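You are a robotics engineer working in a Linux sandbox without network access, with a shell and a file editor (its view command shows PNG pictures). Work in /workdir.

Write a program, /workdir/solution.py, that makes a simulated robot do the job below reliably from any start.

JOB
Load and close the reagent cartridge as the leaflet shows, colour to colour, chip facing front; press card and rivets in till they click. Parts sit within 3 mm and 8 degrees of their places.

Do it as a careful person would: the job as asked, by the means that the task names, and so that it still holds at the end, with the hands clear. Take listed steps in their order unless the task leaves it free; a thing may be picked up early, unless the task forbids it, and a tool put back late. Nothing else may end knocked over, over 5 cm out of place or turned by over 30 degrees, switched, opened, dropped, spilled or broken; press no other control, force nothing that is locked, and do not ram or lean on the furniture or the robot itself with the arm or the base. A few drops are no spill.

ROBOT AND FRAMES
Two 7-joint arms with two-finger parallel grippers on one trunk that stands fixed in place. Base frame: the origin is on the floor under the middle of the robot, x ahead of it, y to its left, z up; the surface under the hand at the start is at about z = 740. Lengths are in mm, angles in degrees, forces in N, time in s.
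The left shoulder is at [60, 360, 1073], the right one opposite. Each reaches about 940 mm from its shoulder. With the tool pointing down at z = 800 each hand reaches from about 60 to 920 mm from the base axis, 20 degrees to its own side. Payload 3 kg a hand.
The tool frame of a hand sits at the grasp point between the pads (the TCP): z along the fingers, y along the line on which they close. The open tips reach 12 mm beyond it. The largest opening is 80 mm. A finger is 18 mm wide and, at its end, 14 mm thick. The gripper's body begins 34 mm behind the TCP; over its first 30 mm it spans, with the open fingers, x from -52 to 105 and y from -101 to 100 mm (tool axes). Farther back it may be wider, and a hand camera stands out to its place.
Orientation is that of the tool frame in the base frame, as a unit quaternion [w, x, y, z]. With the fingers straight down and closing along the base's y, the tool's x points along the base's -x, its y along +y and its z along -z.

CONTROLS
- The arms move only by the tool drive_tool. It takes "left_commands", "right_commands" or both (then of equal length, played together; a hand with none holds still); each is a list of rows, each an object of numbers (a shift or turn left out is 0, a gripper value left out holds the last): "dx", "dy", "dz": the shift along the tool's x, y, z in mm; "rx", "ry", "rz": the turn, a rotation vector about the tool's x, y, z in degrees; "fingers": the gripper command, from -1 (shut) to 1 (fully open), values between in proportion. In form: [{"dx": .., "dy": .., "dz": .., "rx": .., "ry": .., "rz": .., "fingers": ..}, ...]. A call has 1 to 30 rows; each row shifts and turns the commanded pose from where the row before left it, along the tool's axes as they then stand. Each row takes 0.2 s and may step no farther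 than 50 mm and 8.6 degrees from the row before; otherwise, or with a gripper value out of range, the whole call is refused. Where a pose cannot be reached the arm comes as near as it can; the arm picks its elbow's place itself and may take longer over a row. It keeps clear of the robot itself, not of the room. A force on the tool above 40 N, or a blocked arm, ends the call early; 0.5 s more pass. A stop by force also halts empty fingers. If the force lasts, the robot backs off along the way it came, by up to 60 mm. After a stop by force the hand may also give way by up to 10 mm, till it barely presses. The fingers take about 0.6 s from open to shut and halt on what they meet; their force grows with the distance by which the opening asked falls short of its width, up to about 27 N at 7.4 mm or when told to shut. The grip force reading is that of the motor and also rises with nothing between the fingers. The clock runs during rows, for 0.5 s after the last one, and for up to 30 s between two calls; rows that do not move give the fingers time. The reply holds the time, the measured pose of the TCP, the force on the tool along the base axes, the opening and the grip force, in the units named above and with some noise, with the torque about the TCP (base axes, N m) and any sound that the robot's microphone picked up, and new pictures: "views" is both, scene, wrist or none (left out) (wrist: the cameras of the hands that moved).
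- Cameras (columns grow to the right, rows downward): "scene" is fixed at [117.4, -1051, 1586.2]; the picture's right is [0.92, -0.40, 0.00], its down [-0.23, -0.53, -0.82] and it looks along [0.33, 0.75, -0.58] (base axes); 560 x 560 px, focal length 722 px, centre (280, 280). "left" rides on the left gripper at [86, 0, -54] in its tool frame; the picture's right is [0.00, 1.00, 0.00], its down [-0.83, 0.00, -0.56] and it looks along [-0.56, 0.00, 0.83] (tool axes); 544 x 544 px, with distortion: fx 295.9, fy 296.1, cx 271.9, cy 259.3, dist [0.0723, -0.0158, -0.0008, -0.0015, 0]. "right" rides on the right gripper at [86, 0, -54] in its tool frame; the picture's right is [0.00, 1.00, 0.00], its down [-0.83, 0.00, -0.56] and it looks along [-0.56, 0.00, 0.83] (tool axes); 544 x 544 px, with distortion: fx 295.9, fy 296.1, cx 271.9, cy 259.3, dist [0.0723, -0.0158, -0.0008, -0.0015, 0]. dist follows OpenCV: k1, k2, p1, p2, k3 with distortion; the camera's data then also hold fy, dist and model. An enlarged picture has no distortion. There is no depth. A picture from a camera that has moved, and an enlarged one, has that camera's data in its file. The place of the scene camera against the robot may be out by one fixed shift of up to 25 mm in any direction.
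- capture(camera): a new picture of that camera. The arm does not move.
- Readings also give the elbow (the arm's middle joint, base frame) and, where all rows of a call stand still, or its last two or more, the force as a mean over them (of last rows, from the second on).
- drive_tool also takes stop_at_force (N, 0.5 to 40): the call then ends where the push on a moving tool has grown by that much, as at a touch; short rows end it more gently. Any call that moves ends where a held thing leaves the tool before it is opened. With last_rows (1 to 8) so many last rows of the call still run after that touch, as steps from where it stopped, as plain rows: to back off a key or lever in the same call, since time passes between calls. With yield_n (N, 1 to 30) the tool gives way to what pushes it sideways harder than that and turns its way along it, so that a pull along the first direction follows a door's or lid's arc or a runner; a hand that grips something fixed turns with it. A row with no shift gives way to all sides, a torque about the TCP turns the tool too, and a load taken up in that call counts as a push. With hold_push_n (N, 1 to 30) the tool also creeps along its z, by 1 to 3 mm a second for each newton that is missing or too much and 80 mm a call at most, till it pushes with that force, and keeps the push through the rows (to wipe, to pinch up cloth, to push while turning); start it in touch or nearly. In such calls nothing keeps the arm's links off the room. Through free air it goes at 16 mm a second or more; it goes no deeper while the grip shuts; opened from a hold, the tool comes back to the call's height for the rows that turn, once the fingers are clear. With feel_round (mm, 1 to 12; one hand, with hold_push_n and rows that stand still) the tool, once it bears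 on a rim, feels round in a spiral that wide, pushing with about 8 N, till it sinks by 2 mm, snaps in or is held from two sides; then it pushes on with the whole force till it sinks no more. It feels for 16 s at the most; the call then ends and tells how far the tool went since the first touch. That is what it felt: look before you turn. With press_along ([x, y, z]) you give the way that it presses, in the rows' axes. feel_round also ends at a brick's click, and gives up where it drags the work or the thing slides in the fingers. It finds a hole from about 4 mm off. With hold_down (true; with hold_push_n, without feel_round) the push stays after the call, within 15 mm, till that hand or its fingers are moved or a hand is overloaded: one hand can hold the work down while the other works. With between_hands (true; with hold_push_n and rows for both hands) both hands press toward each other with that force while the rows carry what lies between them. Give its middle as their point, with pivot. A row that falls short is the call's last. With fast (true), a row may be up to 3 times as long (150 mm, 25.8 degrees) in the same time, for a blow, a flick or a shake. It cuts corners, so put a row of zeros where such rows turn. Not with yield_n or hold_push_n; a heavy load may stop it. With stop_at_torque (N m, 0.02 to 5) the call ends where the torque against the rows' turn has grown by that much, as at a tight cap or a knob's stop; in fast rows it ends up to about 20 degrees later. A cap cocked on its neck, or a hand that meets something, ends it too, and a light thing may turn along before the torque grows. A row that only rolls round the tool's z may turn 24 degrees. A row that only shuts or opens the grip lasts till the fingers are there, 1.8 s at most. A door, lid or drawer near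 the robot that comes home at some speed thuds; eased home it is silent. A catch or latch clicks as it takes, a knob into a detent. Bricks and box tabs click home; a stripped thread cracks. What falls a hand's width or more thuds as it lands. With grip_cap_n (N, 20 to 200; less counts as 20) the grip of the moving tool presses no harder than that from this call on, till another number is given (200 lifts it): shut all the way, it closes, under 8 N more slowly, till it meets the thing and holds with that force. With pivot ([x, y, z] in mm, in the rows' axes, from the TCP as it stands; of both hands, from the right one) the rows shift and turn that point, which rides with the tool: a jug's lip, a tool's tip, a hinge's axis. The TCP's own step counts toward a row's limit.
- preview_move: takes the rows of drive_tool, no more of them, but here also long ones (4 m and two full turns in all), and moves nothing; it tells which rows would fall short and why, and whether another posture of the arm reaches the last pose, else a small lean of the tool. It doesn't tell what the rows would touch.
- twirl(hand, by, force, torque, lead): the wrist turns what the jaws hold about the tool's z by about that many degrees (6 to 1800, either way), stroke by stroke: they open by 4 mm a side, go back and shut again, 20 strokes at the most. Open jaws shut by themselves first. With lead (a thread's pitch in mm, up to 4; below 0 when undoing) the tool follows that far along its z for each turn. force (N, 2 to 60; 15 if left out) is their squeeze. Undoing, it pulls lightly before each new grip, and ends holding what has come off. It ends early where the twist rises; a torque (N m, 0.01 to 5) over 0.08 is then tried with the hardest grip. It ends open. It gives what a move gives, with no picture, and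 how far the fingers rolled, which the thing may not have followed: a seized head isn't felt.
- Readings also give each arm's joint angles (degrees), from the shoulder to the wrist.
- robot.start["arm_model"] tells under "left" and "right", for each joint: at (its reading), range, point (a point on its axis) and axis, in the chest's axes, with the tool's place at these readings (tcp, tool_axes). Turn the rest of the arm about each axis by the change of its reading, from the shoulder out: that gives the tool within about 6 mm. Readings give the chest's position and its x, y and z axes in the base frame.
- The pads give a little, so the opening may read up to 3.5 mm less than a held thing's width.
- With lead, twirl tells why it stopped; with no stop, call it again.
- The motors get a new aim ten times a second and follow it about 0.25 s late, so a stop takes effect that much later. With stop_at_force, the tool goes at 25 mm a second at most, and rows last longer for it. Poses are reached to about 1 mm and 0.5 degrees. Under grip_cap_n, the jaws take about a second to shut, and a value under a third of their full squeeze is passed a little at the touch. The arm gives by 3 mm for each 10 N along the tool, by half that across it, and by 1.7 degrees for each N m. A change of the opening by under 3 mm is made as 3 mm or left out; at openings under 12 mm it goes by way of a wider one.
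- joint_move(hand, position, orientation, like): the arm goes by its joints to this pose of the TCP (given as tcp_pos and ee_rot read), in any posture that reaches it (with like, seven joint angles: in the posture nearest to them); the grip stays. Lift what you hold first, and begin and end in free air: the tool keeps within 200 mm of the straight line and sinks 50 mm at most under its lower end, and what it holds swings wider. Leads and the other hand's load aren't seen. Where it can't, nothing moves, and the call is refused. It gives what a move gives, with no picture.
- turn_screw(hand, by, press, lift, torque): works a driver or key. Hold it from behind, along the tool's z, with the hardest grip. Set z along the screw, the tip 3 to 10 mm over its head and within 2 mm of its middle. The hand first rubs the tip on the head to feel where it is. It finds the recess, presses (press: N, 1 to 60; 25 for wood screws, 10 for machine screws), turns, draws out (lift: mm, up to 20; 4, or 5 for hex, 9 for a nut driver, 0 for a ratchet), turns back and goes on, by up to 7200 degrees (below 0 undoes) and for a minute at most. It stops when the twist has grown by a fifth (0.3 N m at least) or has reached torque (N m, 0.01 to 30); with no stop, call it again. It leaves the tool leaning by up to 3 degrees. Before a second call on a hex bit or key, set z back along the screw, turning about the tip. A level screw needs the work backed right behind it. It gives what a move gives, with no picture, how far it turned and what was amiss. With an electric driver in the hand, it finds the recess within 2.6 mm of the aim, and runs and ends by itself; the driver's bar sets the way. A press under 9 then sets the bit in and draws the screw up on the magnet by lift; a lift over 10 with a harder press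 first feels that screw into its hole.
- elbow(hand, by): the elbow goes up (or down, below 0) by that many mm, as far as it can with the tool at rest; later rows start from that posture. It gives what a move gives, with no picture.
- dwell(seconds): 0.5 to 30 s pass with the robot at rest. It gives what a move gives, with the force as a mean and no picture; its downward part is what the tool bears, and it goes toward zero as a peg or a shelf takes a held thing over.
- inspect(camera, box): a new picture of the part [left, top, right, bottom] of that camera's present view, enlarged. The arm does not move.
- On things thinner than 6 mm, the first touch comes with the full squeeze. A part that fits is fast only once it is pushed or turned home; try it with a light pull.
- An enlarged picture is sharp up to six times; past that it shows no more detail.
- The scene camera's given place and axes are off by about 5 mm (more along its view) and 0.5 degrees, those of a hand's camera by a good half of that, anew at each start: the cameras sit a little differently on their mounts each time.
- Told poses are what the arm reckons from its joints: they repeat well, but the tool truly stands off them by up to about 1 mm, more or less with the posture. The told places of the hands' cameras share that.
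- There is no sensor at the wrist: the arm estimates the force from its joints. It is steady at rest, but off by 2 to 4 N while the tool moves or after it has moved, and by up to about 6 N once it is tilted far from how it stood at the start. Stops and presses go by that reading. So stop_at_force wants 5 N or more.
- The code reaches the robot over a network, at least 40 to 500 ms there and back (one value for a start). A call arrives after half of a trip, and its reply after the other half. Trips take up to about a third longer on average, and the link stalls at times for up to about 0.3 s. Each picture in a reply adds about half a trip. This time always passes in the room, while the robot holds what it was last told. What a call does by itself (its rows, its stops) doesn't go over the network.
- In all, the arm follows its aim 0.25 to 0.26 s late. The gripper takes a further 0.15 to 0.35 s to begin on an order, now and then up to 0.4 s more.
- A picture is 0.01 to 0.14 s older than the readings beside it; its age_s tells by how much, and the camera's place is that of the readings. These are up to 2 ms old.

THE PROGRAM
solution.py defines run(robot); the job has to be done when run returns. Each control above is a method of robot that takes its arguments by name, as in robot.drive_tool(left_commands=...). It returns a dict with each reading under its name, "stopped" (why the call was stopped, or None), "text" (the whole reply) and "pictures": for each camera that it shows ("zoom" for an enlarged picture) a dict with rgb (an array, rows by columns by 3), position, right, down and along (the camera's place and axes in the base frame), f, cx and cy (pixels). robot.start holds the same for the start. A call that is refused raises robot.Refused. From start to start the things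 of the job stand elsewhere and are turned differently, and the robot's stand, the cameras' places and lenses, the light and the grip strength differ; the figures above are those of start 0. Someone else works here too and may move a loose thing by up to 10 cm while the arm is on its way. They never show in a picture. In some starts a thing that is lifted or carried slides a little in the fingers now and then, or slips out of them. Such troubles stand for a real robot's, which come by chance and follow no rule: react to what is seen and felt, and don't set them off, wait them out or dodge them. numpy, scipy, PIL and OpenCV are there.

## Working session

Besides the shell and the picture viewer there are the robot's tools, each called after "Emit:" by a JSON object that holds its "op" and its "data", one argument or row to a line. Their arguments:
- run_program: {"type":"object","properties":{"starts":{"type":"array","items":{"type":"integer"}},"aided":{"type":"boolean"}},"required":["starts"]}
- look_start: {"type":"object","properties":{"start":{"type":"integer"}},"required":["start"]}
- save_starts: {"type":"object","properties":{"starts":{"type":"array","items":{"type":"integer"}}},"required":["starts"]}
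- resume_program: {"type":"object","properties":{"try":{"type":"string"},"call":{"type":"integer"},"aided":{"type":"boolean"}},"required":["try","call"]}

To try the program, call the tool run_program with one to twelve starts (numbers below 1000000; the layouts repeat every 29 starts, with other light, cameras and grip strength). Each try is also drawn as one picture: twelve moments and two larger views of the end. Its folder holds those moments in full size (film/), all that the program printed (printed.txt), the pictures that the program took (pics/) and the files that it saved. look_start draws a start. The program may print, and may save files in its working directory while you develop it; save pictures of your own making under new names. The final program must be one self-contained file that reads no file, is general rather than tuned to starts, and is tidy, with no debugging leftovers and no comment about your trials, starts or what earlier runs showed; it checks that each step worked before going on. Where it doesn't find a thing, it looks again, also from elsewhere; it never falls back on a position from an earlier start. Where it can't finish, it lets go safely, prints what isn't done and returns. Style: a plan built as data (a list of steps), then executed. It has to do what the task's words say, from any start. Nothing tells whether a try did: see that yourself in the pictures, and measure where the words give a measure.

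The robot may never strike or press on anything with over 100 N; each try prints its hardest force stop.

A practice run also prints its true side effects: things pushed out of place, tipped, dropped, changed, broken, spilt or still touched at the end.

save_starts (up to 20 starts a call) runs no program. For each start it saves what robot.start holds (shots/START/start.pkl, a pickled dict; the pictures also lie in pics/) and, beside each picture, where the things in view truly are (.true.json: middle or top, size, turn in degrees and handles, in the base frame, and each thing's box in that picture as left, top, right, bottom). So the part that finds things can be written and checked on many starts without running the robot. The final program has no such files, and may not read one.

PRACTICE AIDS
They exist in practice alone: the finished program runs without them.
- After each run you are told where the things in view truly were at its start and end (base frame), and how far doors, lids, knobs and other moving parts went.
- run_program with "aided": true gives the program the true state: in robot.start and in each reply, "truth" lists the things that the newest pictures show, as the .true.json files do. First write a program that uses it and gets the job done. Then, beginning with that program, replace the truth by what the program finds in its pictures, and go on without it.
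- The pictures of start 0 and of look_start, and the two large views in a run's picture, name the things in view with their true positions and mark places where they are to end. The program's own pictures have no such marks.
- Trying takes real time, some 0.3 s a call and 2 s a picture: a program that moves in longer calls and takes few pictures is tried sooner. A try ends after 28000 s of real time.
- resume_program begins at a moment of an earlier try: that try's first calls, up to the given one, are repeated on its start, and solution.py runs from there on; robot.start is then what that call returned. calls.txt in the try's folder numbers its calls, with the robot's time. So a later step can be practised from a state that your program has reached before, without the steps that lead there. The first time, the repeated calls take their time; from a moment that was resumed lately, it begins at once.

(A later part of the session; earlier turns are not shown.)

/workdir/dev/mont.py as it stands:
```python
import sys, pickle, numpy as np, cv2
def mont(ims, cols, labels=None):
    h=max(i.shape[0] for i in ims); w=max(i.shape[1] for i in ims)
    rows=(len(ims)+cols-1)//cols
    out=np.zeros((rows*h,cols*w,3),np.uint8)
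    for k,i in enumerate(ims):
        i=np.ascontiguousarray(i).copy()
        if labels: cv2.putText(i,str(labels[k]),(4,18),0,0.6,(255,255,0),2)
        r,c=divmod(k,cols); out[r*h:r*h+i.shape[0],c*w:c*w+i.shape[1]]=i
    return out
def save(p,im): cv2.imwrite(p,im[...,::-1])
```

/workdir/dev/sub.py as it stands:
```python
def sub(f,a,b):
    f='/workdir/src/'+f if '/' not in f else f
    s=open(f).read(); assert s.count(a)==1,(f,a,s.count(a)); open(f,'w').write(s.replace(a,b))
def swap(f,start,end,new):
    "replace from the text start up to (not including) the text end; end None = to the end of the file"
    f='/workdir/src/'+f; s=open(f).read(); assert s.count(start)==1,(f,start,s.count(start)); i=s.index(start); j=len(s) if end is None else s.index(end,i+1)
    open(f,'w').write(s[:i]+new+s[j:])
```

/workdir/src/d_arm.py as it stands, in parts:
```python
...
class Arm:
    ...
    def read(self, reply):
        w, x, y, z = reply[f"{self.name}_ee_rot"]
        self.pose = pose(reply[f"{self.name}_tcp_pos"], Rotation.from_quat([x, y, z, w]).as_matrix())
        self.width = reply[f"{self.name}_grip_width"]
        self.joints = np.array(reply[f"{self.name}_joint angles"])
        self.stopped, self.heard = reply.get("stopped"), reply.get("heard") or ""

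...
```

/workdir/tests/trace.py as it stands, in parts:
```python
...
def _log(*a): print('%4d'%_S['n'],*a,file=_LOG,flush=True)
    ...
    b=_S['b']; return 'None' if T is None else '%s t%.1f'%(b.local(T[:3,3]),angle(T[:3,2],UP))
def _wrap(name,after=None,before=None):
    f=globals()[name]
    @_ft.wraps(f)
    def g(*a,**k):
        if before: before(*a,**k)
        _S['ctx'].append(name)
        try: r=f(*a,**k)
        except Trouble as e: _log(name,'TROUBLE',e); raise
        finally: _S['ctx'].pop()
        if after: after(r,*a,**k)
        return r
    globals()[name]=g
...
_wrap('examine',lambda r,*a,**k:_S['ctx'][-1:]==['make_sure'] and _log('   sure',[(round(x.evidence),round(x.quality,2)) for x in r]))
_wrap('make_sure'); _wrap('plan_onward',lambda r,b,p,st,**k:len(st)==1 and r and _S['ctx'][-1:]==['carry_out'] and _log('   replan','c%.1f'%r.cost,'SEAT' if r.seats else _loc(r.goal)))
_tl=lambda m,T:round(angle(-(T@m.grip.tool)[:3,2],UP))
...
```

Emit:
{"op": "run_program", "data": {
  "starts": [0,1,2,3,4,5,6,7,8,9,10,11]
}}

```text
start 0: the program crashed; ended at 226 s after 76 calls; force stops 0; side effects: none; picture: runs/015_start0/film.png
truly, at the start (base frame, mm): red reagent vial middle [669.0, -470.0, 767.0], turned 48.0 degrees; orange reagent vial middle [765.0, -281.0, 775.0], turned 89.0 degrees; yellow reagent vial middle [757.0, -241.0, 775.0], turned -107.0 degrees; green reagent vial middle [622.0, -427.0, 767.0], turned 28.0 degrees; blue reagent vial middle [619.0, -256.0, 777.0], turned -85.0 degrees; purple reagent vial middle [773.0, -355.0, 775.0], turned -177.0 degrees; pink reagent vial middle [706.0, -376.0, 775.0], turned 171.0 degrees; brown reagent vial middle [701.0, -254.0, 775.0], turned -88.0 degrees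; teal buffer tank middle [475.0, 349.0, 767.0], turned 70.0 degrees; black buffer tank middle [666.0, 170.0, 775.0], turned 180.0 degrees; cream buffer tank middle [555.0, 316.0, 767.0], turned -3.0 degrees; white pooled library tube middle [586.0, 105.0, 772.0], turned -85.0 degrees; cartridge cover middle [556.0, -79.0, 760.0], turned -85.0 degrees; green chip card middle [578.0, 189.0, 766.0], turned -85.0 degrees; push rivet middle [491.0, 273.0, 748.0], turned 101.0 degrees; push rivet middle [653.0, 337.0, 749.0], turned 31.0 degrees
truly, at the end (base frame, mm): red reagent vial middle [669.0, -470.0, 767.0], turned 48.0 degrees; orange reagent vial middle [765.0, -281.0, 775.0], turned 89.0 degrees; yellow reagent vial middle [757.0, -241.0, 775.0], turned -107.0 degrees; green reagent vial middle [622.0, -427.0, 767.0], turned 28.0 degrees; blue reagent vial middle [619.0, -256.0, 777.0], turned -85.0 degrees; purple reagent vial middle [773.0, -355.0, 775.0], turned -177.0 degrees; pink reagent vial middle [706.0, -376.0, 775.0], turned 171.0 degrees; brown reagent vial middle [701.0, -254.0, 775.0], turned -88.0 degrees; teal buffer tank middle [475.0, 349.0, 767.0], turned 70.0 degrees; black buffer tank middle [666.0, 170.0, 775.0], turned 180.0 degrees; cream buffer tank middle [555.0, 316.0, 767.0], turned -3.0 degrees; white pooled library tube middle [586.0, 105.0, 772.0], turned -85.0 degrees; cartridge cover middle [556.0, -79.0, 760.0], turned -85.0 degrees; green chip card middle [578.0, 189.0, 766.0], turned -85.0 degrees; push rivet middle [491.0, 273.0, 748.0], turned 101.0 degrees; push rivet middle [653.0, 337.0, 749.0], turned 31.0 degrees
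Done: find the cartridge.
Done: find the parts.
Traceback (most recent call last):
  File "solution.py", line 1869, in run
    action(bench, *[parts[name] for name in names])
    ~~~~~~^^^^^^^^^^^^^^^^^^^^^^^^^^^^^^^^^^^^^^^^^
  File "solution.py", line 1825, in load
    move = next_move(bench, left)
  File "solution.py", line 1591, in next_move
    moves.append(plan_move(bench, part))
                 ~~~~~~~~~^^^^^^^^^^^^^
  File "solution.py", line 1551, in plan_move
    return plan_onward(bench, part, starts, may_seat) if starts else None
           ~~~~~~~~~~~^^^^^^^^^^^^^^^^^^^^^^^^^^^^^^^
  File "solution.py", line 1895, in g
    if after: after(r,*a,**k)
              ~~~~~^^^^^^^^^^
TypeError: <lambda>() takes 4 positional arguments but 5 were given

start 1: the program crashed; ended at 213 s after 76 calls; force stops 0; side effects: none; picture: runs/015_start1/film.png
truly, at the start (base frame, mm): red reagent vial middle [587.0, -434.0, 767.0], turned -107.0 degrees; orange reagent vial middle [668.0, -287.0, 775.0], turned 115.0 degrees; yellow reagent vial middle [741.0, -258.0, 775.0], turned 163.0 degrees; green reagent vial middle [651.0, -389.0, 775.0], turned -165.0 degrees; blue reagent vial middle [576.0, -239.0, 777.0], turned -95.0 degrees; purple reagent vial middle [656.0, -437.0, 767.0], turned 28.0 degrees; pink reagent vial middle [514.0, -442.0, 767.0], turned -49.0 degrees; brown reagent vial middle [614.0, -284.0, 777.0], turned -95.0 degrees; teal buffer tank middle [751.0, 256.0, 775.0], turned -127.0 degrees; black buffer tank middle [784.0, 99.0, 775.0], turned -9.0 degrees; cream buffer tank middle [598.0, 316.0, 754.0], turned 94.0 degrees; white pooled library tube middle [606.0, 122.0, 772.0], turned -95.0 degrees; cartridge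 cover middle [545.0, -54.0, 760.0], turned -95.0 degrees; green chip card middle [613.0, 207.0, 766.0], turned -95.0 degrees; push rivet middle [639.0, 212.0, 756.0], turned -63.0 degrees; push rivet middle [570.0, 223.0, 756.0], turned -37.0 degrees
truly, at the end (base frame, mm): red reagent vial middle [587.0, -434.0, 767.0], turned -107.0 degrees; orange reagent vial middle [668.0, -287.0, 775.0], turned 115.0 degrees; yellow reagent vial middle [741.0, -258.0, 775.0], turned 163.0 degrees; green reagent vial middle [651.0, -389.0, 775.0], turned -165.0 degrees; blue reagent vial middle [576.0, -239.0, 777.0], turned -95.0 degrees; purple reagent vial middle [656.0, -437.0, 767.0], turned 28.0 degrees; pink reagent vial middle [514.0, -442.0, 767.0], turned -49.0 degrees; brown reagent vial middle [614.0, -284.0, 777.0], turned -95.0 degrees; teal buffer tank middle [751.0, 256.0, 775.0], turned -127.0 degrees; black buffer tank middle [784.0, 99.0, 775.0], turned -9.0 degrees; cream buffer tank middle [598.0, 316.0, 754.0], turned 94.0 degrees; white pooled library tube middle [606.0, 122.0, 772.0], turned -95.0 degrees; cartridge cover middle [545.0, -54.0, 760.0], turned -95.0 degrees; green chip card middle [613.0, 207.0, 766.0], turned -95.0 degrees; push rivet middle [639.0, 212.0, 756.0], turned -63.0 degrees; push rivet middle [570.0, 223.0, 756.0], turned -37.0 degrees
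Done: find the cartridge.
Done: find the parts.
Traceback (most recent call last):
  File "solution.py", line 1869, in run
    action(bench, *[parts[name] for name in names])
    ~~~~~~^^^^^^^^^^^^^^^^^^^^^^^^^^^^^^^^^^^^^^^^^
  File "solution.py", line 1825, in load
    move = next_move(bench, left)
  File "solution.py", line 1591, in next_move
    moves.append(plan_move(bench, part))
                 ~~~~~~~~~^^^^^^^^^^^^^
  File "solution.py", line 1551, in plan_move
    return plan_onward(bench, part, starts, may_seat) if starts else None
           ~~~~~~~~~~~^^^^^^^^^^^^^^^^^^^^^^^^^^^^^^^
  File "solution.py", line 1895, in g
    if after: after(r,*a,**k)
              ~~~~~^^^^^^^^^^
TypeError: <lambda>() takes 4 positional arguments but 5 were given

start 2: the program crashed; ended at 203 s after 76 calls; force stops 0; side effects: none; picture: runs/015_start2/film.png
truly, at the start (base frame, mm): red reagent vial middle [506.0, -491.0, 767.0], turned 13.0 degrees; orange reagent vial middle [664.0, -347.0, 775.0], turned 99.0 degrees; yellow reagent vial middle [712.0, -299.0, 775.0], turned 148.0 degrees; green reagent vial middle [577.0, -496.0, 748.0], turned -9.0 degrees; blue reagent vial middle [580.0, -310.0, 777.0], turned -91.0 degrees; purple reagent vial middle [670.0, -425.0, 775.0], turned -123.0 degrees; pink reagent vial middle [609.0, -527.0, 748.0], turned 45.0 degrees; brown reagent vial middle [725.0, -351.0, 775.0], turned -102.0 degrees; teal buffer tank middle [532.0, 310.0, 767.0], turned -165.0 degrees; black buffer tank middle [758.0, 66.0, 775.0], turned 170.0 degrees; cream buffer tank middle [686.0, 125.0, 775.0], turned 175.0 degrees; white pooled library tube middle [566.0, 50.0, 770.0], turned -20.0 degrees; cartridge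 cover middle [538.0, -127.0, 760.0], turned -91.0 degrees; green chip card middle [591.0, 137.0, 766.0], turned -91.0 degrees; push rivet middle [731.0, 244.0, 749.0], turned -12.0 degrees; push rivet middle [559.0, 119.0, 756.0], turned 19.0 degrees
truly, at the end (base frame, mm): red reagent vial middle [506.0, -491.0, 767.0], turned 13.0 degrees; orange reagent vial middle [664.0, -347.0, 775.0], turned 99.0 degrees; yellow reagent vial middle [712.0, -299.0, 775.0], turned 148.0 degrees; green reagent vial middle [577.0, -496.0, 748.0], turned -9.0 degrees; blue reagent vial middle [580.0, -310.0, 777.0], turned -91.0 degrees; purple reagent vial middle [670.0, -425.0, 775.0], turned -123.0 degrees; pink reagent vial middle [609.0, -527.0, 748.0], turned 45.0 degrees; brown reagent vial middle [725.0, -351.0, 775.0], turned -102.0 degrees; teal buffer tank middle [532.0, 310.0, 767.0], turned -165.0 degrees; black buffer tank middle [758.0, 66.0, 775.0], turned 170.0 degrees; cream buffer tank middle [686.0, 125.0, 775.0], turned 175.0 degrees; white pooled library tube middle [566.0, 50.0, 770.0], turned -20.0 degrees; cartridge cover middle [538.0, -127.0, 760.0], turned -91.0 degrees; green chip card middle [591.0, 137.0, 766.0], turned -91.0 degrees; push rivet middle [731.0, 244.0, 749.0], turned -12.0 degrees; push rivet middle [559.0, 119.0, 756.0], turned 19.0 degrees
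Done: find the cartridge.
Done: find the parts.
Traceback (most recent call last):
  File "solution.py", line 1869, in run
    action(bench, *[parts[name] for name in names])
    ~~~~~~^^^^^^^^^^^^^^^^^^^^^^^^^^^^^^^^^^^^^^^^^
  File "solution.py", line 1825, in load
    move = next_move(bench, left)
  File "solution.py", line 1591, in next_move
    moves.append(plan_move(bench, part))
                 ~~~~~~~~~^^^^^^^^^^^^^
  File "solution.py", line 1551, in plan_move
    return plan_onward(bench, part, starts, may_seat) if starts else None
           ~~~~~~~~~~~^^^^^^^^^^^^^^^^^^^^^^^^^^^^^^^
  File "solution.py", line 1895, in g
    if after: after(r,*a,**k)
              ~~~~~^^^^^^^^^^
TypeError: <lambda>() takes 4 positional arguments but 5 were given

start 3: the program crashed; ended at 218 s after 76 calls; force stops 0; side effects: none; picture: runs/015_start3/film.png
truly, at the start (base frame, mm): red reagent vial middle [737.0, -391.0, 767.0], turned -131.0 degrees; orange reagent vial middle [607.0, -258.0, 777.0], turned -89.0 degrees; yellow reagent vial middle [702.0, -203.0, 775.0], turned 160.0 degrees; green reagent vial middle [759.0, -272.0, 775.0], turned -179.0 degrees; blue reagent vial middle [606.0, -216.0, 777.0], turned -89.0 degrees; purple reagent vial middle [691.0, -422.0, 767.0], turned -32.0 degrees; pink reagent vial middle [664.0, -371.0, 775.0], turned -76.0 degrees; brown reagent vial middle [649.0, -215.0, 777.0], turned -72.0 degrees; teal buffer tank middle [620.0, 304.0, 775.0], turned -80.0 degrees; black buffer tank middle [740.0, 159.0, 775.0], turned -64.0 degrees; cream buffer tank middle [765.0, 235.0, 775.0], turned -3.0 degrees; white pooled library tube middle [642.0, 155.0, 770.0], turned 47.0 degrees; cartridge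 cover middle [557.0, -35.0, 760.0], turned -89.0 degrees; green chip card middle [599.0, 231.0, 766.0], turned -89.0 degrees; push rivet middle [676.0, 209.0, 756.0], turned -138.0 degrees; push rivet middle [676.0, 249.0, 756.0], turned 75.0 degrees
truly, at the end (base frame, mm): red reagent vial middle [737.0, -391.0, 767.0], turned -131.0 degrees; orange reagent vial middle [607.0, -258.0, 777.0], turned -89.0 degrees; yellow reagent vial middle [702.0, -203.0, 775.0], turned 160.0 degrees; green reagent vial middle [759.0, -272.0, 775.0], turned -179.0 degrees; purple reagent vial middle [691.0, -422.0, 767.0], turned -32.0 degrees; pink reagent vial middle [664.0, -371.0, 775.0], turned -76.0 degrees; brown reagent vial middle [649.0, -215.0, 777.0], turned -72.0 degrees; teal buffer tank middle [620.0, 304.0, 775.0], turned -80.0 degrees; black buffer tank middle [740.0, 159.0, 775.0], turned -64.0 degrees; cream buffer tank middle [765.0, 235.0, 775.0], turned -3.0 degrees; white pooled library tube middle [642.0, 155.0, 770.0], turned 47.0 degrees; cartridge cover middle [557.0, -35.0, 760.0], turned -89.0 degrees; green chip card middle [599.0, 231.0, 766.0], turned -89.0 degrees; push rivet middle [676.0, 209.0, 756.0], turned -138.0 degrees; push rivet middle [676.0, 249.0, 756.0], turned 75.0 degrees; push rivet middle [473.0, 36.0, 756.0], turned 143.0 degrees
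Done: find the cartridge.
Done: find the parts.
Traceback (most recent call last):
  File "solution.py", line 1869, in run
    action(bench, *[parts[name] for name in names])
    ~~~~~~^^^^^^^^^^^^^^^^^^^^^^^^^^^^^^^^^^^^^^^^^
  File "solution.py", line 1825, in load
    move = next_move(bench, left)
  File "solution.py", line 1591, in next_move
    moves.append(plan_move(bench, part))
                 ~~~~~~~~~^^^^^^^^^^^^^
  File "solution.py", line 1551, in plan_move
    return plan_onward(bench, part, starts, may_seat) if starts else None
           ~~~~~~~~~~~^^^^^^^^^^^^^^^^^^^^^^^^^^^^^^^
  File "solution.py", line 1895, in g
    if after: after(r,*a,**k)
              ~~~~~^^^^^^^^^^
TypeError: <lambda>() takes 4 positional arguments but 5 were given

start 4: the program crashed; ended at 207 s after 78 calls; force stops 0; side effects: none; picture: runs/015_start4/film.png
truly, at the start (base frame, mm): red reagent vial middle [624.0, -527.0, 748.0], turned 154.0 degrees; orange reagent vial middle [564.0, -377.0, 777.0], turned -96.0 degrees; yellow reagent vial middle [716.0, -347.0, 775.0], turned 56.0 degrees; green reagent vial middle [668.0, -399.0, 775.0], turned 179.0 degrees; blue reagent vial middle [751.0, -267.0, 775.0], turned -105.0 degrees; purple reagent vial middle [640.0, -567.0, 748.0], turned -168.0 degrees; pink reagent vial middle [485.0, -514.0, 767.0], turned -68.0 degrees; brown reagent vial middle [679.0, -347.0, 775.0], turned -49.0 degrees; teal buffer tank middle [652.0, 116.0, 775.0], turned 177.0 degrees; black buffer tank middle [777.0, 19.0, 775.0], turned 143.0 degrees; cream buffer tank middle [599.0, 210.0, 772.0], turned 4.0 degrees; white pooled library tube middle [604.0, 25.0, 772.0], turned -96.0 degrees; cartridge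 cover middle [540.0, -149.0, 760.0], turned -96.0 degrees; green chip card middle [612.0, 110.0, 766.0], turned -96.0 degrees; push rivet middle [500.0, 120.0, 757.0], turned -128.0 degrees; push rivet middle [770.0, 194.0, 748.0], turned 120.0 degrees
truly, at the end (base frame, mm): red reagent vial middle [624.0, -527.0, 748.0], turned 154.0 degrees; orange reagent vial middle [564.0, -377.0, 777.0], turned -96.0 degrees; yellow reagent vial middle [716.0, -347.0, 775.0], turned 56.0 degrees; green reagent vial middle [668.0, -399.0, 775.0], turned 179.0 degrees; blue reagent vial middle [751.0, -267.0, 775.0], turned -105.0 degrees; purple reagent vial middle [640.0, -567.0, 748.0], turned -168.0 degrees; pink reagent vial middle [485.0, -514.0, 767.0], turned -68.0 degrees; brown reagent vial middle [679.0, -347.0, 775.0], turned -49.0 degrees; teal buffer tank middle [652.0, 116.0, 775.0], turned 177.0 degrees; black buffer tank middle [777.0, 19.0, 775.0], turned 143.0 degrees; cream buffer tank middle [599.0, 210.0, 772.0], turned 4.0 degrees; white pooled library tube middle [604.0, 25.0, 772.0], turned -96.0 degrees; cartridge cover middle [540.0, -149.0, 760.0], turned -96.0 degrees; green chip card middle [612.0, 110.0, 766.0], turned -96.0 degrees; push rivet middle [500.0, 120.0, 757.0], turned -128.0 degrees; push rivet middle [770.0, 194.0, 748.0], turned 120.0 degrees
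Done: find the cartridge.
Done: find the parts.
Traceback (most recent call last):
  File "solution.py", line 1869, in run
    action(bench, *[parts[name] for name in names])
    ~~~~~~^^^^^^^^^^^^^^^^^^^^^^^^^^^^^^^^^^^^^^^^^
  File "solution.py", line 1825, in load
    move = next_move(bench, left)
  File "solution.py", line 1591, in next_move
    moves.append(plan_move(bench, part))
                 ~~~~~~~~~^^^^^^^^^^^^^
  File "solution.py", line 1551, in plan_move
    return plan_onward(bench, part, starts, may_seat) if starts else None
           ~~~~~~~~~~~^^^^^^^^^^^^^^^^^^^^^^^^^^^^^^^
  File "solution.py", line 1895, in g
    if after: after(r,*a,**k)
              ~~~~~^^^^^^^^^^
TypeError: <lambda>() takes 4 positional arguments but 5 were given

start 5: the program crashed; ended at 205 s after 76 calls; force stops 0; side effects: none; picture: runs/015_start5/film.png
truly, at the start (base frame, mm): red reagent vial middle [710.0, -373.0, 775.0], turned 42.0 degrees; orange reagent vial middle [682.0, -207.0, 775.0], turned 123.0 degrees; yellow reagent vial middle [740.0, -269.0, 775.0], turned -46.0 degrees; green reagent vial middle [671.0, -301.0, 775.0], turned -46.0 degrees; blue reagent vial middle [602.0, -216.0, 777.0], turned -93.0 degrees; purple reagent vial middle [565.0, -314.0, 775.0], turned -141.0 degrees; pink reagent vial middle [524.0, -388.0, 767.0], turned 164.0 degrees; brown reagent vial middle [765.0, -202.0, 775.0], turned -65.0 degrees; teal buffer tank middle [786.0, 204.0, 775.0], turned 21.0 degrees; black buffer tank middle [835.0, 126.0, 754.0], turned 62.0 degrees; cream buffer tank middle [629.0, 336.0, 767.0], turned -66.0 degrees; white pooled library tube middle [598.0, 156.0, 770.0], turned -92.0 degrees; cartridge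 cover middle [565.0, -32.0, 760.0], turned -93.0 degrees; green chip card middle [626.0, 230.0, 766.0], turned -93.0 degrees; push rivet middle [799.0, 336.0, 748.0], turned -16.0 degrees; push rivet middle [523.0, 333.0, 749.0], turned -17.0 degrees
truly, at the end (base frame, mm): red reagent vial middle [710.0, -373.0, 775.0], turned 42.0 degrees; orange reagent vial middle [682.0, -207.0, 775.0], turned 123.0 degrees; yellow reagent vial middle [740.0, -269.0, 775.0], turned -46.0 degrees; green reagent vial middle [671.0, -301.0, 775.0], turned -46.0 degrees; blue reagent vial middle [602.0, -216.0, 777.0], turned -93.0 degrees; purple reagent vial middle [565.0, -314.0, 775.0], turned -141.0 degrees; pink reagent vial middle [524.0, -388.0, 767.0], turned 164.0 degrees; brown reagent vial middle [765.0, -202.0, 775.0], turned -65.0 degrees; teal buffer tank middle [786.0, 204.0, 775.0], turned 21.0 degrees; black buffer tank middle [835.0, 126.0, 754.0], turned 62.0 degrees; cream buffer tank middle [629.0, 336.0, 767.0], turned -66.0 degrees; white pooled library tube middle [598.0, 156.0, 770.0], turned -92.0 degrees; cartridge cover middle [565.0, -32.0, 760.0], turned -93.0 degrees; green chip card middle [626.0, 230.0, 766.0], turned -93.0 degrees; push rivet middle [799.0, 336.0, 748.0], turned -16.0 degrees; push rivet middle [523.0, 333.0, 749.0], turned -17.0 degrees
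Done: find the cartridge.
Done: find the parts.
Traceback (most recent call last):
  File "solution.py", line 1869, in run
    action(bench, *[parts[name] for name in names])
    ~~~~~~^^^^^^^^^^^^^^^^^^^^^^^^^^^^^^^^^^^^^^^^^
  File "solution.py", line 1825, in load
    move = next_move(bench, left)
  File "solution.py", line 1591, in next_move
    moves.append(plan_move(bench, part))
                 ~~~~~~~~~^^^^^^^^^^^^^
  File "solution.py", line 1551, in plan_move
    return plan_onward(bench, part, starts, may_seat) if starts else None
           ~~~~~~~~~~~^^^^^^^^^^^^^^^^^^^^^^^^^^^^^^^
  File "solution.py", line 1895, in g
    if after: after(r,*a,**k)
              ~~~~~^^^^^^^^^^
TypeError: <lambda>() takes 4 positional arguments but 5 were given

start 6: the program crashed; ended at 232 s after 76 calls; force stops 0; side effects: none; picture: runs/015_start6/film.png
truly, at the start (base frame, mm): red reagent vial middle [714.0, -341.0, 775.0], turned 171.0 degrees; orange reagent vial middle [750.0, -300.0, 775.0], turned 14.0 degrees; yellow reagent vial middle [783.0, -248.0, 775.0], turned 41.0 degrees; green reagent vial middle [646.0, -469.0, 767.0], turned -108.0 degrees; blue reagent vial middle [727.0, -234.0, 775.0], turned 23.0 degrees; purple reagent vial middle [716.0, -397.0, 775.0], turned 55.0 degrees; pink reagent vial middle [566.0, -450.0, 767.0], turned -55.0 degrees; brown reagent vial middle [706.0, -278.0, 775.0], turned -4.0 degrees; teal buffer tank middle [696.0, 299.0, 772.0], turned 15.0 degrees; black buffer tank middle [735.0, 118.0, 775.0], turned 84.0 degrees; cream buffer tank middle [628.0, 317.0, 767.0], turned 25.0 degrees; white pooled library tube middle [627.0, 125.0, 770.0], turned -49.0 degrees; cartridge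 cover middle [562.0, -77.0, 760.0], turned -87.0 degrees; green chip card middle [594.0, 191.0, 766.0], turned -87.0 degrees; push rivet middle [554.0, 250.0, 757.0], turned 89.0 degrees; push rivet middle [522.0, 308.0, 749.0], turned 170.0 degrees
truly, at the end (base frame, mm): red reagent vial middle [714.0, -341.0, 775.0], turned 171.0 degrees; orange reagent vial middle [750.0, -300.0, 775.0], turned 14.0 degrees; yellow reagent vial middle [783.0, -248.0, 775.0], turned 41.0 degrees; green reagent vial middle [646.0, -469.0, 767.0], turned -108.0 degrees; blue reagent vial middle [727.0, -234.0, 775.0], turned 23.0 degrees; purple reagent vial middle [716.0, -397.0, 775.0], turned 55.0 degrees; pink reagent vial middle [566.0, -450.0, 767.0], turned -55.0 degrees; brown reagent vial middle [706.0, -278.0, 775.0], turned -4.0 degrees; teal buffer tank middle [696.0, 299.0, 772.0], turned 15.0 degrees; black buffer tank middle [735.0, 118.0, 775.0], turned 84.0 degrees; cream buffer tank middle [628.0, 317.0, 767.0], turned 25.0 degrees; white pooled library tube middle [627.0, 125.0, 770.0], turned -49.0 degrees; cartridge cover middle [562.0, -77.0, 760.0], turned -87.0 degrees; green chip card middle [594.0, 191.0, 766.0], turned -87.0 degrees; push rivet middle [554.0, 250.0, 757.0], turned 89.0 degrees; push rivet middle [522.0, 308.0, 749.0], turned 170.0 degrees
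Done: find the cartridge.
Done: find the parts.
Traceback (most recent call last):
  File "solution.py", line 1869, in run
    action(bench, *[parts[name] for name in names])
    ~~~~~~^^^^^^^^^^^^^^^^^^^^^^^^^^^^^^^^^^^^^^^^^
  File "solution.py", line 1825, in load
    move = next_move(bench, left)
  File "solution.py", line 1591, in next_move
    moves.append(plan_move(bench, part))
                 ~~~~~~~~~^^^^^^^^^^^^^
  File "solution.py", line 1551, in plan_move
    return plan_onward(bench, part, starts, may_seat) if starts else None
           ~~~~~~~~~~~^^^^^^^^^^^^^^^^^^^^^^^^^^^^^^^
  File "solution.py", line 1895, in g
    if after: after(r,*a,**k)
              ~~~~~^^^^^^^^^^
TypeError: <lambda>() takes 4 positional arguments but 5 were given

start 7: the program crashed; ended at 229 s after 108 calls; force stops 0; side effects: none; picture: runs/015_start7/film.png
truly, at the start (base frame, mm): red reagent vial middle [678.0, -456.0, 767.0], turned -89.0 degrees; orange reagent vial middle [662.0, -268.0, 775.0], turned -14.0 degrees; yellow reagent vial middle [736.0, -303.0, 775.0], turned 35.0 degrees; green reagent vial middle [532.0, -463.0, 767.0], turned 100.0 degrees; blue reagent vial middle [626.0, -307.0, 777.0], turned -84.0 degrees; purple reagent vial middle [573.0, -446.0, 767.0], turned 127.0 degrees; pink reagent vial middle [662.0, -341.0, 775.0], turned 33.0 degrees; brown reagent vial middle [741.0, -262.0, 775.0], turned -17.0 degrees; teal buffer tank middle [775.0, 226.0, 775.0], turned -69.0 degrees; black buffer tank middle [726.0, 89.0, 775.0], turned -97.0 degrees; cream buffer tank middle [693.0, 216.0, 775.0], turned -135.0 degrees; white pooled library tube middle [612.0, 104.0, 770.0], turned -7.0 degrees; cartridge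 cover middle [564.0, -74.0, 760.0], turned -97.0 degrees; green chip card middle [641.0, 184.0, 766.0], turned -97.0 degrees; push rivet middle [756.0, 300.0, 749.0], turned 148.0 degrees; push rivet middle [600.0, 259.0, 756.0], turned -123.0 degrees
truly, at the end (base frame, mm): red reagent vial middle [678.0, -456.0, 767.0], turned -89.0 degrees; orange reagent vial middle [662.0, -268.0, 775.0], turned -14.0 degrees; yellow reagent vial middle [736.0, -303.0, 775.0], turned 35.0 degrees; green reagent vial middle [532.0, -463.0, 767.0], turned 100.0 degrees; blue reagent vial middle [626.0, -307.0, 777.0], turned -84.0 degrees; purple reagent vial middle [573.0, -446.0, 767.0], turned 127.0 degrees; pink reagent vial middle [662.0, -341.0, 775.0], turned 33.0 degrees; brown reagent vial middle [741.0, -262.0, 775.0], turned -17.0 degrees; teal buffer tank middle [775.0, 226.0, 775.0], turned -69.0 degrees; black buffer tank middle [726.0, 89.0, 775.0], turned -97.0 degrees; cream buffer tank middle [693.0, 216.0, 775.0], turned -135.0 degrees; white pooled library tube middle [612.0, 104.0, 770.0], turned -7.0 degrees; cartridge cover middle [564.0, -74.0, 760.0], turned -97.0 degrees; green chip card middle [641.0, 184.0, 766.0], turned -97.0 degrees; push rivet middle [756.0, 300.0, 749.0], turned 148.0 degrees; push rivet middle [600.0, 259.0, 756.0], turned -123.0 degrees
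Done: find the cartridge.
Done: find the parts.
Traceback (most recent call last):
  File "solution.py", line 1869, in run
    action(bench, *[parts[name] for name in names])
    ~~~~~~^^^^^^^^^^^^^^^^^^^^^^^^^^^^^^^^^^^^^^^^^
  File "solution.py", line 1825, in load
    move = next_move(bench, left)
  File "solution.py", line 1591, in next_move
    moves.append(plan_move(bench, part))
                 ~~~~~~~~~^^^^^^^^^^^^^
  File "solution.py", line 1551, in plan_move
    return plan_onward(bench, part, starts, may_seat) if starts else None
           ~~~~~~~~~~~^^^^^^^^^^^^^^^^^^^^^^^^^^^^^^^
  File "solution.py", line 1895, in g
    if after: after(r,*a,**k)
              ~~~~~^^^^^^^^^^
TypeError: <lambda>() takes 4 positional arguments but 5 were given

start 8: the program crashed; ended at 199 s after 75 calls; force stops 0; side effects: none; picture: runs/015_start8/film.png
truly, at the start (base frame, mm): red reagent vial middle [513.0, -737.0, 775.0], turned 57.0 degrees; orange reagent vial middle [629.0, -622.0, 775.0], turned -125.0 degrees; yellow reagent vial middle [695.0, -668.0, 775.0], turned 40.0 degrees; green reagent vial middle [531.0, -860.0, 767.0], turned -55.0 degrees; blue reagent vial middle [627.0, -673.0, 775.0], turned -62.0 degrees; purple reagent vial middle [648.0, -721.0, 775.0], turned -33.0 degrees; pink reagent vial middle [584.0, -813.0, 767.0], turned 78.0 degrees; brown reagent vial middle [587.0, -684.0, 777.0], turned -92.0 degrees; teal buffer tank middle [598.0, -73.0, 767.0], turned 100.0 degrees; black buffer tank middle [765.0, -177.0, 772.0], turned 72.0 degrees; cream buffer tank middle [709.0, -67.0, 767.0], turned 19.0 degrees; white pooled library tube middle [596.0, -310.0, 770.0], turned -13.0 degrees; cartridge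 cover middle [508.0, -456.0, 760.0], turned -92.0 degrees; green chip card middle [566.0, -193.0, 766.0], turned -92.0 degrees; push rivet middle [672.0, -156.0, 756.0], turned 24.0 degrees; push rivet middle [516.0, -100.0, 748.0], turned -120.0 degrees
truly, at the end (base frame, mm): red reagent vial middle [513.0, -737.0, 775.0], turned 57.0 degrees; orange reagent vial middle [629.0, -622.0, 775.0], turned -125.0 degrees; yellow reagent vial middle [695.0, -668.0, 775.0], turned 40.0 degrees; green reagent vial middle [531.0, -860.0, 767.0], turned -55.0 degrees; blue reagent vial middle [627.0, -673.0, 775.0], turned -62.0 degrees; purple reagent vial middle [648.0, -721.0, 775.0], turned -33.0 degrees; pink reagent vial middle [584.0, -813.0, 767.0], turned 78.0 degrees; brown reagent vial middle [587.0, -684.0, 777.0], turned -92.0 degrees; teal buffer tank middle [598.0, -73.0, 767.0], turned 100.0 degrees; black buffer tank middle [765.0, -177.0, 772.0], turned 72.0 degrees; cream buffer tank middle [709.0, -67.0, 767.0], turned 19.0 degrees; white pooled library tube middle [596.0, -310.0, 770.0], turned -13.0 degrees; cartridge cover middle [508.0, -456.0, 760.0], turned -92.0 degrees; green chip card middle [566.0, -193.0, 766.0], turned -92.0 degrees; push rivet middle [672.0, -156.0, 756.0], turned 24.0 degrees; push rivet middle [516.0, -100.0, 748.0], turned -120.0 degrees
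Done: find the cartridge.
Done: find the parts.
Traceback (most recent call last):
  File "solution.py", line 1869, in run
    action(bench, *[parts[name] for name in names])
    ~~~~~~^^^^^^^^^^^^^^^^^^^^^^^^^^^^^^^^^^^^^^^^^
  File "solution.py", line 1825, in load
    move = next_move(bench, left)
  File "solution.py", line 1591, in next_move
    moves.append(plan_move(bench, part))
                 ~~~~~~~~~^^^^^^^^^^^^^
  File "solution.py", line 1551, in plan_move
    return plan_onward(bench, part, starts, may_seat) if starts else None
           ~~~~~~~~~~~^^^^^^^^^^^^^^^^^^^^^^^^^^^^^^^
  File "solution.py", line 1895, in g
    if after: after(r,*a,**k)
              ~~~~~^^^^^^^^^^
TypeError: <lambda>() takes 4 positional arguments but 5 were given

start 9: the program crashed; ended at 205 s after 76 calls; force stops 0; side effects: none; picture: runs/015_start9/film.png
truly, at the start (base frame, mm): red reagent vial middle [542.0, -425.0, 767.0], turned 56.0 degrees; orange reagent vial middle [570.0, -302.0, 777.0], turned -94.0 degrees; yellow reagent vial middle [696.0, -280.0, 775.0], turned -70.0 degrees; green reagent vial middle [603.0, -448.0, 767.0], turned -49.0 degrees; blue reagent vial middle [677.0, -241.0, 775.0], turned 59.0 degrees; purple reagent vial middle [662.0, -372.0, 775.0], turned -80.0 degrees; pink reagent vial middle [699.0, -325.0, 775.0], turned 169.0 degrees; brown reagent vial middle [612.0, -305.0, 777.0], turned -94.0 degrees; teal buffer tank middle [783.0, 270.0, 772.0], turned -19.0 degrees; black buffer tank middle [734.0, 120.0, 775.0], turned 104.0 degrees; cream buffer tank middle [542.0, 340.0, 767.0], turned 149.0 degrees; white pooled library tube middle [631.0, 88.0, 770.0], turned 103.0 degrees; cartridge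 cover middle [541.0, -75.0, 760.0], turned -94.0 degrees; green chip card middle [609.0, 185.0, 766.0], turned -94.0 degrees; push rivet middle [598.0, 316.0, 749.0], turned -39.0 degrees; push rivet middle [611.0, 273.0, 749.0], turned -143.0 degrees
truly, at the end (base frame, mm): red reagent vial middle [542.0, -425.0, 767.0], turned 56.0 degrees; orange reagent vial middle [570.0, -302.0, 777.0], turned -94.0 degrees; yellow reagent vial middle [696.0, -280.0, 775.0], turned -70.0 degrees; green reagent vial middle [603.0, -448.0, 767.0], turned -49.0 degrees; blue reagent vial middle [677.0, -241.0, 775.0], turned 59.0 degrees; purple reagent vial middle [662.0, -372.0, 775.0], turned -80.0 degrees; pink reagent vial middle [699.0, -325.0, 775.0], turned 169.0 degrees; brown reagent vial middle [612.0, -305.0, 777.0], turned -94.0 degrees; teal buffer tank middle [783.0, 270.0, 772.0], turned -19.0 degrees; black buffer tank middle [734.0, 120.0, 775.0], turned 104.0 degrees; cream buffer tank middle [542.0, 340.0, 767.0], turned 149.0 degrees; white pooled library tube middle [631.0, 88.0, 770.0], turned 103.0 degrees; cartridge cover middle [541.0, -75.0, 760.0], turned -94.0 degrees; green chip card middle [609.0, 185.0, 766.0], turned -94.0 degrees; push rivet middle [598.0, 316.0, 749.0], turned -39.0 degrees; push rivet middle [611.0, 273.0, 749.0], turned -143.0 degrees
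Done: find the cartridge.
Done: find the parts.
Traceback (most recent call last):
  File "solution.py", line 1869, in run
    action(bench, *[parts[name] for name in names])
    ~~~~~~^^^^^^^^^^^^^^^^^^^^^^^^^^^^^^^^^^^^^^^^^
  File "solution.py", line 1825, in load
    move = next_move(bench, left)
  File "solution.py", line 1591, in next_move
    moves.append(plan_move(bench, part))
                 ~~~~~~~~~^^^^^^^^^^^^^
  File "solution.py", line 1551, in plan_move
    return plan_onward(bench, part, starts, may_seat) if starts else None
           ~~~~~~~~~~~^^^^^^^^^^^^^^^^^^^^^^^^^^^^^^^
  File "solution.py", line 1895, in g
    if after: after(r,*a,**k)
              ~~~~~^^^^^^^^^^
TypeError: <lambda>() takes 4 positional arguments but 5 were given

start 10: the program crashed; ended at 215 s after 76 calls; force stops 0; side effects: none; picture: runs/015_start10/film.png
truly, at the start (base frame, mm): red reagent vial middle [615.0, -377.0, 767.0], turned -79.0 degrees; orange reagent vial middle [608.0, -247.0, 777.0], turned -90.0 degrees; yellow reagent vial middle [769.0, -205.0, 775.0], turned -105.0 degrees; green reagent vial middle [695.0, -391.0, 767.0], turned 45.0 degrees; blue reagent vial middle [608.0, -205.0, 777.0], turned -90.0 degrees; purple reagent vial middle [756.0, -264.0, 775.0], turned -47.0 degrees; pink reagent vial middle [576.0, -403.0, 767.0], turned 114.0 degrees; brown reagent vial middle [712.0, -246.0, 775.0], turned 8.0 degrees; teal buffer tank middle [661.0, 312.0, 775.0], turned 58.0 degrees; black buffer tank middle [754.0, 158.0, 775.0], turned 43.0 degrees; cream buffer tank middle [577.0, 396.0, 767.0], turned 96.0 degrees; white pooled library tube middle [636.0, 176.0, 770.0], turned -46.0 degrees; cartridge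 cover middle [560.0, -23.0, 760.0], turned -90.0 degrees; green chip card middle [605.0, 242.0, 766.0], turned -90.0 degrees; push rivet middle [510.0, 360.0, 749.0], turned 14.0 degrees; push rivet middle [576.0, 348.0, 748.0], turned -92.0 degrees
truly, at the end (base frame, mm): pink reagent vial middle [576.0, -403.0, 767.0], turned 114.0 degrees; teal buffer tank middle [661.0, 312.0, 775.0], turned 58.0 degrees; black buffer tank middle [754.0, 158.0, 775.0], turned 43.0 degrees; cream buffer tank middle [577.0, 396.0, 767.0], turned 96.0 degrees; white pooled library tube middle [636.0, 176.0, 770.0], turned -46.0 degrees; cartridge cover middle [560.0, -23.0, 760.0], turned -90.0 degrees; green chip card middle [605.0, 242.0, 766.0], turned -90.0 degrees; push rivet middle [510.0, 360.0, 749.0], turned 14.0 degrees; push rivet middle [576.0, 348.0, 748.0], turned -92.0 degrees; push rivet middle [485.0, 264.0, 756.0], turned -13.0 degrees; push rivet middle [480.0, 57.0, 756.0], turned 178.0 degrees; reagent cartridge kit board middle [632.0, -23.0, 754.0], turned -90.0 degrees; cartridge frame middle [702.0, -22.0, 780.0], turned -90.0 degrees
Done: find the cartridge.
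Done: find the parts.
Traceback (most recent call last):
  File "solution.py", line 1869, in run
    action(bench, *[parts[name] for name in names])
    ~~~~~~^^^^^^^^^^^^^^^^^^^^^^^^^^^^^^^^^^^^^^^^^
  File "solution.py", line 1825, in load
    move = next_move(bench, left)
  File "solution.py", line 1591, in next_move
    moves.append(plan_move(bench, part))
                 ~~~~~~~~~^^^^^^^^^^^^^
  File "solution.py", line 1551, in plan_move
    return plan_onward(bench, part, starts, may_seat) if starts else None
           ~~~~~~~~~~~^^^^^^^^^^^^^^^^^^^^^^^^^^^^^^^
  File "solution.py", line 1895, in g
    if after: after(r,*a,**k)
              ~~~~~^^^^^^^^^^
TypeError: <lambda>() takes 4 positional arguments but 5 were given

start 11: the program crashed; ended at 232 s after 77 calls; force stops 0; side effects: none; picture: runs/015_start11/film.png
truly, at the start (base frame, mm): red reagent vial middle [577.0, -215.0, 767.0], turned 2.0 degrees; orange reagent vial middle [686.0, -46.0, 775.0], turned -37.0 degrees; yellow reagent vial middle [633.0, -12.0, 777.0], turned -92.0 degrees; green reagent vial middle [671.0, -81.0, 775.0], turned 107.0 degrees; blue reagent vial middle [771.0, 34.0, 775.0], turned 123.0 degrees; purple reagent vial middle [680.0, -190.0, 767.0], turned -178.0 degrees; pink reagent vial middle [657.0, -225.0, 767.0], turned 51.0 degrees; brown reagent vial middle [725.0, -15.0, 775.0], turned 132.0 degrees; teal buffer tank middle [770.0, 408.0, 775.0], turned -72.0 degrees; black buffer tank middle [838.0, 491.0, 767.0], turned -129.0 degrees; cream buffer tank middle [626.0, 589.0, 767.0], turned -160.0 degrees; white pooled library tube middle [606.0, 352.0, 772.0], turned -92.0 degrees; cartridge cover middle [552.0,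 174.0, 760.0], turned -92.0 degrees; green chip card middle [609.0, 437.0, 766.0], turned -92.0 degrees; push rivet middle [531.0, 553.0, 749.0], turned 3.0 degrees; push rivet middle [571.0, 427.0, 756.0], turned 83.0 degrees
truly, at the end (base frame, mm): red reagent vial middle [577.0, -215.0, 767.0], turned 2.0 degrees; orange reagent vial middle [686.0, -46.0, 775.0], turned -37.0 degrees; yellow reagent vial middle [633.0, -12.0, 777.0], turned -92.0 degrees; green reagent vial middle [671.0, -81.0, 775.0], turned 107.0 degrees; blue reagent vial middle [771.0, 34.0, 775.0], turned 123.0 degrees; purple reagent vial middle [680.0, -190.0, 767.0], turned -178.0 degrees; pink reagent vial middle [657.0, -225.0, 767.0], turned 51.0 degrees; brown reagent vial middle [725.0, -15.0, 775.0], turned 132.0 degrees; teal buffer tank middle [770.0, 408.0, 775.0], turned -72.0 degrees; black buffer tank middle [838.0, 491.0, 767.0], turned -129.0 degrees; cream buffer tank middle [626.0, 589.0, 767.0], turned -160.0 degrees; white pooled library tube middle [606.0, 352.0, 772.0], turned -92.0 degrees; cartridge cover middle [552.0, 174.0, 760.0], turned -92.0 degrees; green chip card middle [609.0, 437.0, 766.0], turned -92.0 degrees; push rivet middle [531.0, 553.0, 749.0], turned 3.0 degrees; push rivet middle [571.0, 427.0, 756.0], turned 83.0 degrees
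Done: find the cartridge.
Done: find the parts.
Traceback (most recent call last):
  File "solution.py", line 1869, in run
    action(bench, *[parts[name] for name in names])
    ~~~~~~^^^^^^^^^^^^^^^^^^^^^^^^^^^^^^^^^^^^^^^^^
  File "solution.py", line 1825, in load
    move = next_move(bench, left)
  File "solution.py", line 1591, in next_move
    moves.append(plan_move(bench, part))
                 ~~~~~~~~~^^^^^^^^^^^^^
  File "solution.py", line 1551, in plan_move
    return plan_onward(bench, part, starts, may_seat) if starts else None
           ~~~~~~~~~~~^^^^^^^^^^^^^^^^^^^^^^^^^^^^^^^
  File "solution.py", line 1895, in g
    if after: after(r,*a,**k)
              ~~~~~^^^^^^^^^^
TypeError: <lambda>() takes 4 positional arguments but 5 were given
```

```bash
cd /workdir && python3 - <<'E'
exec(open('/workdir/dev/sub.py').read())
T='/workdir/tests/trace.py'
sub(T,"        if before: before(*a,**k)\n","        if before: _safe(before,*a,**k)\n")
sub(T,"        if after: after(r,*a,**k)\n","        if after: _safe(after,r,*a,**k)\n")
sub(T,"def _wrap(","def _safe(f,*a,**k):\n    try: f(*a,**k)\n    except Exception as e: _log('HOOK ERROR',repr(e))\ndef _wrap(")
sub(T,"lambda r,b,p,st,**k:","lambda r,b,p,st,*a,**k:")
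E
grep -v "^ *[0-9]* *\(\.\|sure\)" runs/015_start{0,3,7}/trace.txt | cut -c1-220; cat dev/lib.py | head -60; cat dev/blocked.py
```

```text
runs/015_start0/trace.txt:  11 calibrate right CARTRIDGE 0.90 [697.3 -66.2 748.2] -84.56 [ 1.5  1.2 -0.2]
runs/015_start0/trace.txt:  22 calibrate left CARTRIDGE 0.95 [697.4 -66.5 747.8] -84.80 [-4.4 -1.2 -3.6]
runs/015_start0/trace.txt:  72 leaflet [ 98.  130.3  -8.4] t0.1
runs/015_start0/trace.txt:  72 find_parts 24 pics; [] doubt ['chip card']
runs/015_start3/trace.txt:  11 calibrate right CARTRIDGE 0.91 [699.7 -32.2 748.6] -89.02 [0.1 1.2 4.5]
runs/015_start3/trace.txt:  22 calibrate left CARTRIDGE 0.86 [699.6 -32.2 747.8] -88.91 [3.8 0.4 2. ]
runs/015_start3/trace.txt:  72 leaflet [ 54.1 119.1  -7.4] t0.1
runs/015_start3/trace.txt:  72 find_parts 24 pics; [] doubt ['chip card']
runs/015_start7/trace.txt:  11 calibrate right CARTRIDGE 0.77 [705.  -89.9 748.8] -96.52 [ 2.6  0.7 -2. ]
runs/015_start7/trace.txt:  49 calibrate left FIXTURES 0.93 [705. -90. 749.] -96.60 [-0.5 -1.7 -2. ]
runs/015_start7/trace.txt: 104 leaflet [ -0.3 188.3  -7.7] t0.0
runs/015_start7/trace.txt: 104 find_parts 24 pics; [] doubt ['chip card']
"exec the src files into this namespace, with offline helpers"
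import sys,glob,pickle,time,os,json
sys.path.insert(0,'/workdir/dev')
from mont import mont,save
for _f in sorted(glob.glob('/workdir/src/*.py')): exec(compile(open(_f).read(),_f,'exec'))
np.set_printoptions(precision=2,suppress=True,linewidth=170)
class FakeRobot:
    class Refused(Exception): pass
    def __init__(s,start): s.start=start
def start_of(n): return FakeRobot(pickle.load(open(f'/workdir/shots/{n}/start.pkl','rb')))
def show(pic,items=(),k=1,gamma=.7,flip=True):
    im=(255*(pic.rgb/255.)**gamma).astype('u1')
    if k!=1: im=cv2.resize(im,None,fx=k,fy=k,interpolation=cv2.INTER_CUBIC)
    for it in items:
        pts,col=it if isinstance(it,tuple) else (it,(255,0,0))
        for q in (pic.project(pts)[0]+.5)*k-.5:
            if abs(q).max()<1e4: cv2.circle(im,(int(round(q[0]*16)),int(round(q[1]*16))),16,col,-1,cv2.LINE_AA,4)
    return np.ascontiguousarray(im[::-1,::-1]) if flip else im
def load_log(s):
    "bench + pictures of the newest collect run of that start"
    f=sorted(glob.glob(f'/workdir/runs/*_start{s}/log.pkl'))[-1]; D=pickle.load(open(f,'rb'))
    b=Bench(FakeRobot(D['start']),[]); b.frame=D['frame']; P={}
    for e in D['log']:
        a=[a for a in b.arms if a.name==e['arm']][0]; a.width=e['width']
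        p=Picture(e['data'],a); p.truth=e['truth']; P.setdefault(e['tag'],[]).append(p)
    return b,P
def load_cal(s):
    b,P=load_log(s); b.frame,b.leaflet,C=pickle.load(open(f'/workdir/tmp/cal{s}.pkl','rb'))
    for a,c in zip(b.arms,C): a.correction=c
    return b,P
def truths(b,P):
    T={}
    for k in P:
        for p in P[k]:
            tr=p.truth
            if isinstance(tr,dict): tr=tr.get('things',tr)
            for t in tr or []:
                if 'centre' in t and 'shirt' not in t['name']: T[(t['name'],tuple(np.round(np.array(t['centre'])/3)))]=t
    return list(T.values())
def crops(pics,c,r=45,items=(),n=6,size=300,others=()):
    out=[]
    for p in pics:
        if not p.shows(np.array(c,float),10): continue
        q,sc=p.project(np.array(c,float)); k=size/(2*r*sc); M=np.array([[k,0,size/2-k*q[0]],[0,k,size/2-k*q[1]]])
        im=cv2.warpAffine((255*(p.rgb/255.)**.65).astype('u1'),M,(size,size),flags=cv2.INTER_CUBIC)
        for sh,T in items:
            for x in p.project(p.outline(sh,T,list(others))[0])[0]@M[:,:2].T+M[:,2]: cv2.circle(im,(int(x[0]*16),int(x[1]*16)),13,(255,0,0),-1,cv2.LINE_AA,4)
        out.append(im[::-1,::-1])
    return (out+[np.zeros((size,size,3),'u1')]*n)[:n]
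def plan_view(b,pics,k=1.3):
    "ortho mosaic of the bench with the believed parts"
    us,vs=np.arange(-520,520,1/k),np.arange(170,-300,-1/k); pts=moved(b.frame,np.stack(np.meshgrid(us,vs,[0.]),-1)[:,:,0]); im=np.zeros(pts.shape,'u1'); best=np.full(pts.shape[:2],1e9)
    for p in pics:
        d=norm(pts-p.eye,axis=2)+1e9*~p.shows(pts); m=d<best; best[m]=d[m]; im[m]=sample((255*(p.rgb/255.)**.65).astype('u1'),p.project(pts)[0])[m]
    for p in b.parts:
        if p.pose is None: continue
        for s in p.shape.at(p.pose):
            q=(b.local(s.corners)[:,:2]*[1,-1]+[520,170])*k; cv2.polylines(im,[cv2.convexHull(q.astype('i4'))],True,(255,0,0),1)
    return im
def load_parts(s):
exec(open('/workdir/dev/lib.py').read())
b,P=load_parts(int(sys.argv[1])); p=[p for p in b.parts if p.name==sys.argv[2]][0]
for q in b.parts[:14]:
    if p.kind is RIVETS: q.pose=b.frame@q.seat
O=b.obstacles(); print(len(b.furniture()),'furniture')
for k,g in enumerate(p.kind.grips):
  for T in alike(p.kind,grounded(b,p))@g.tool:
    if T[2,2]<-.25 and abs(T[2,1])<.24:
        pts,nd=hand_skin(least_opening(g,T)); W=moved(T,pts)
        print(k,'tilt',round(angle(-T[:3,2],UP)),'camup %.1f'%T[2,0],[(i,round(float((s.clearance(W)-nd).min()),1),pts[(s.clearance(W)-nd).argmin()].round().astype(int).tolist()) for i,s in enumerate(O) if (s.clearance(W)-nd).min()<0][:3],[round(float(b.effort(a,T[None],O)[0]),1) for a in b.arms],[round(float(a.roll(T))) for a in b.arms])
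print(b.arms[0].limits[:,6])
```

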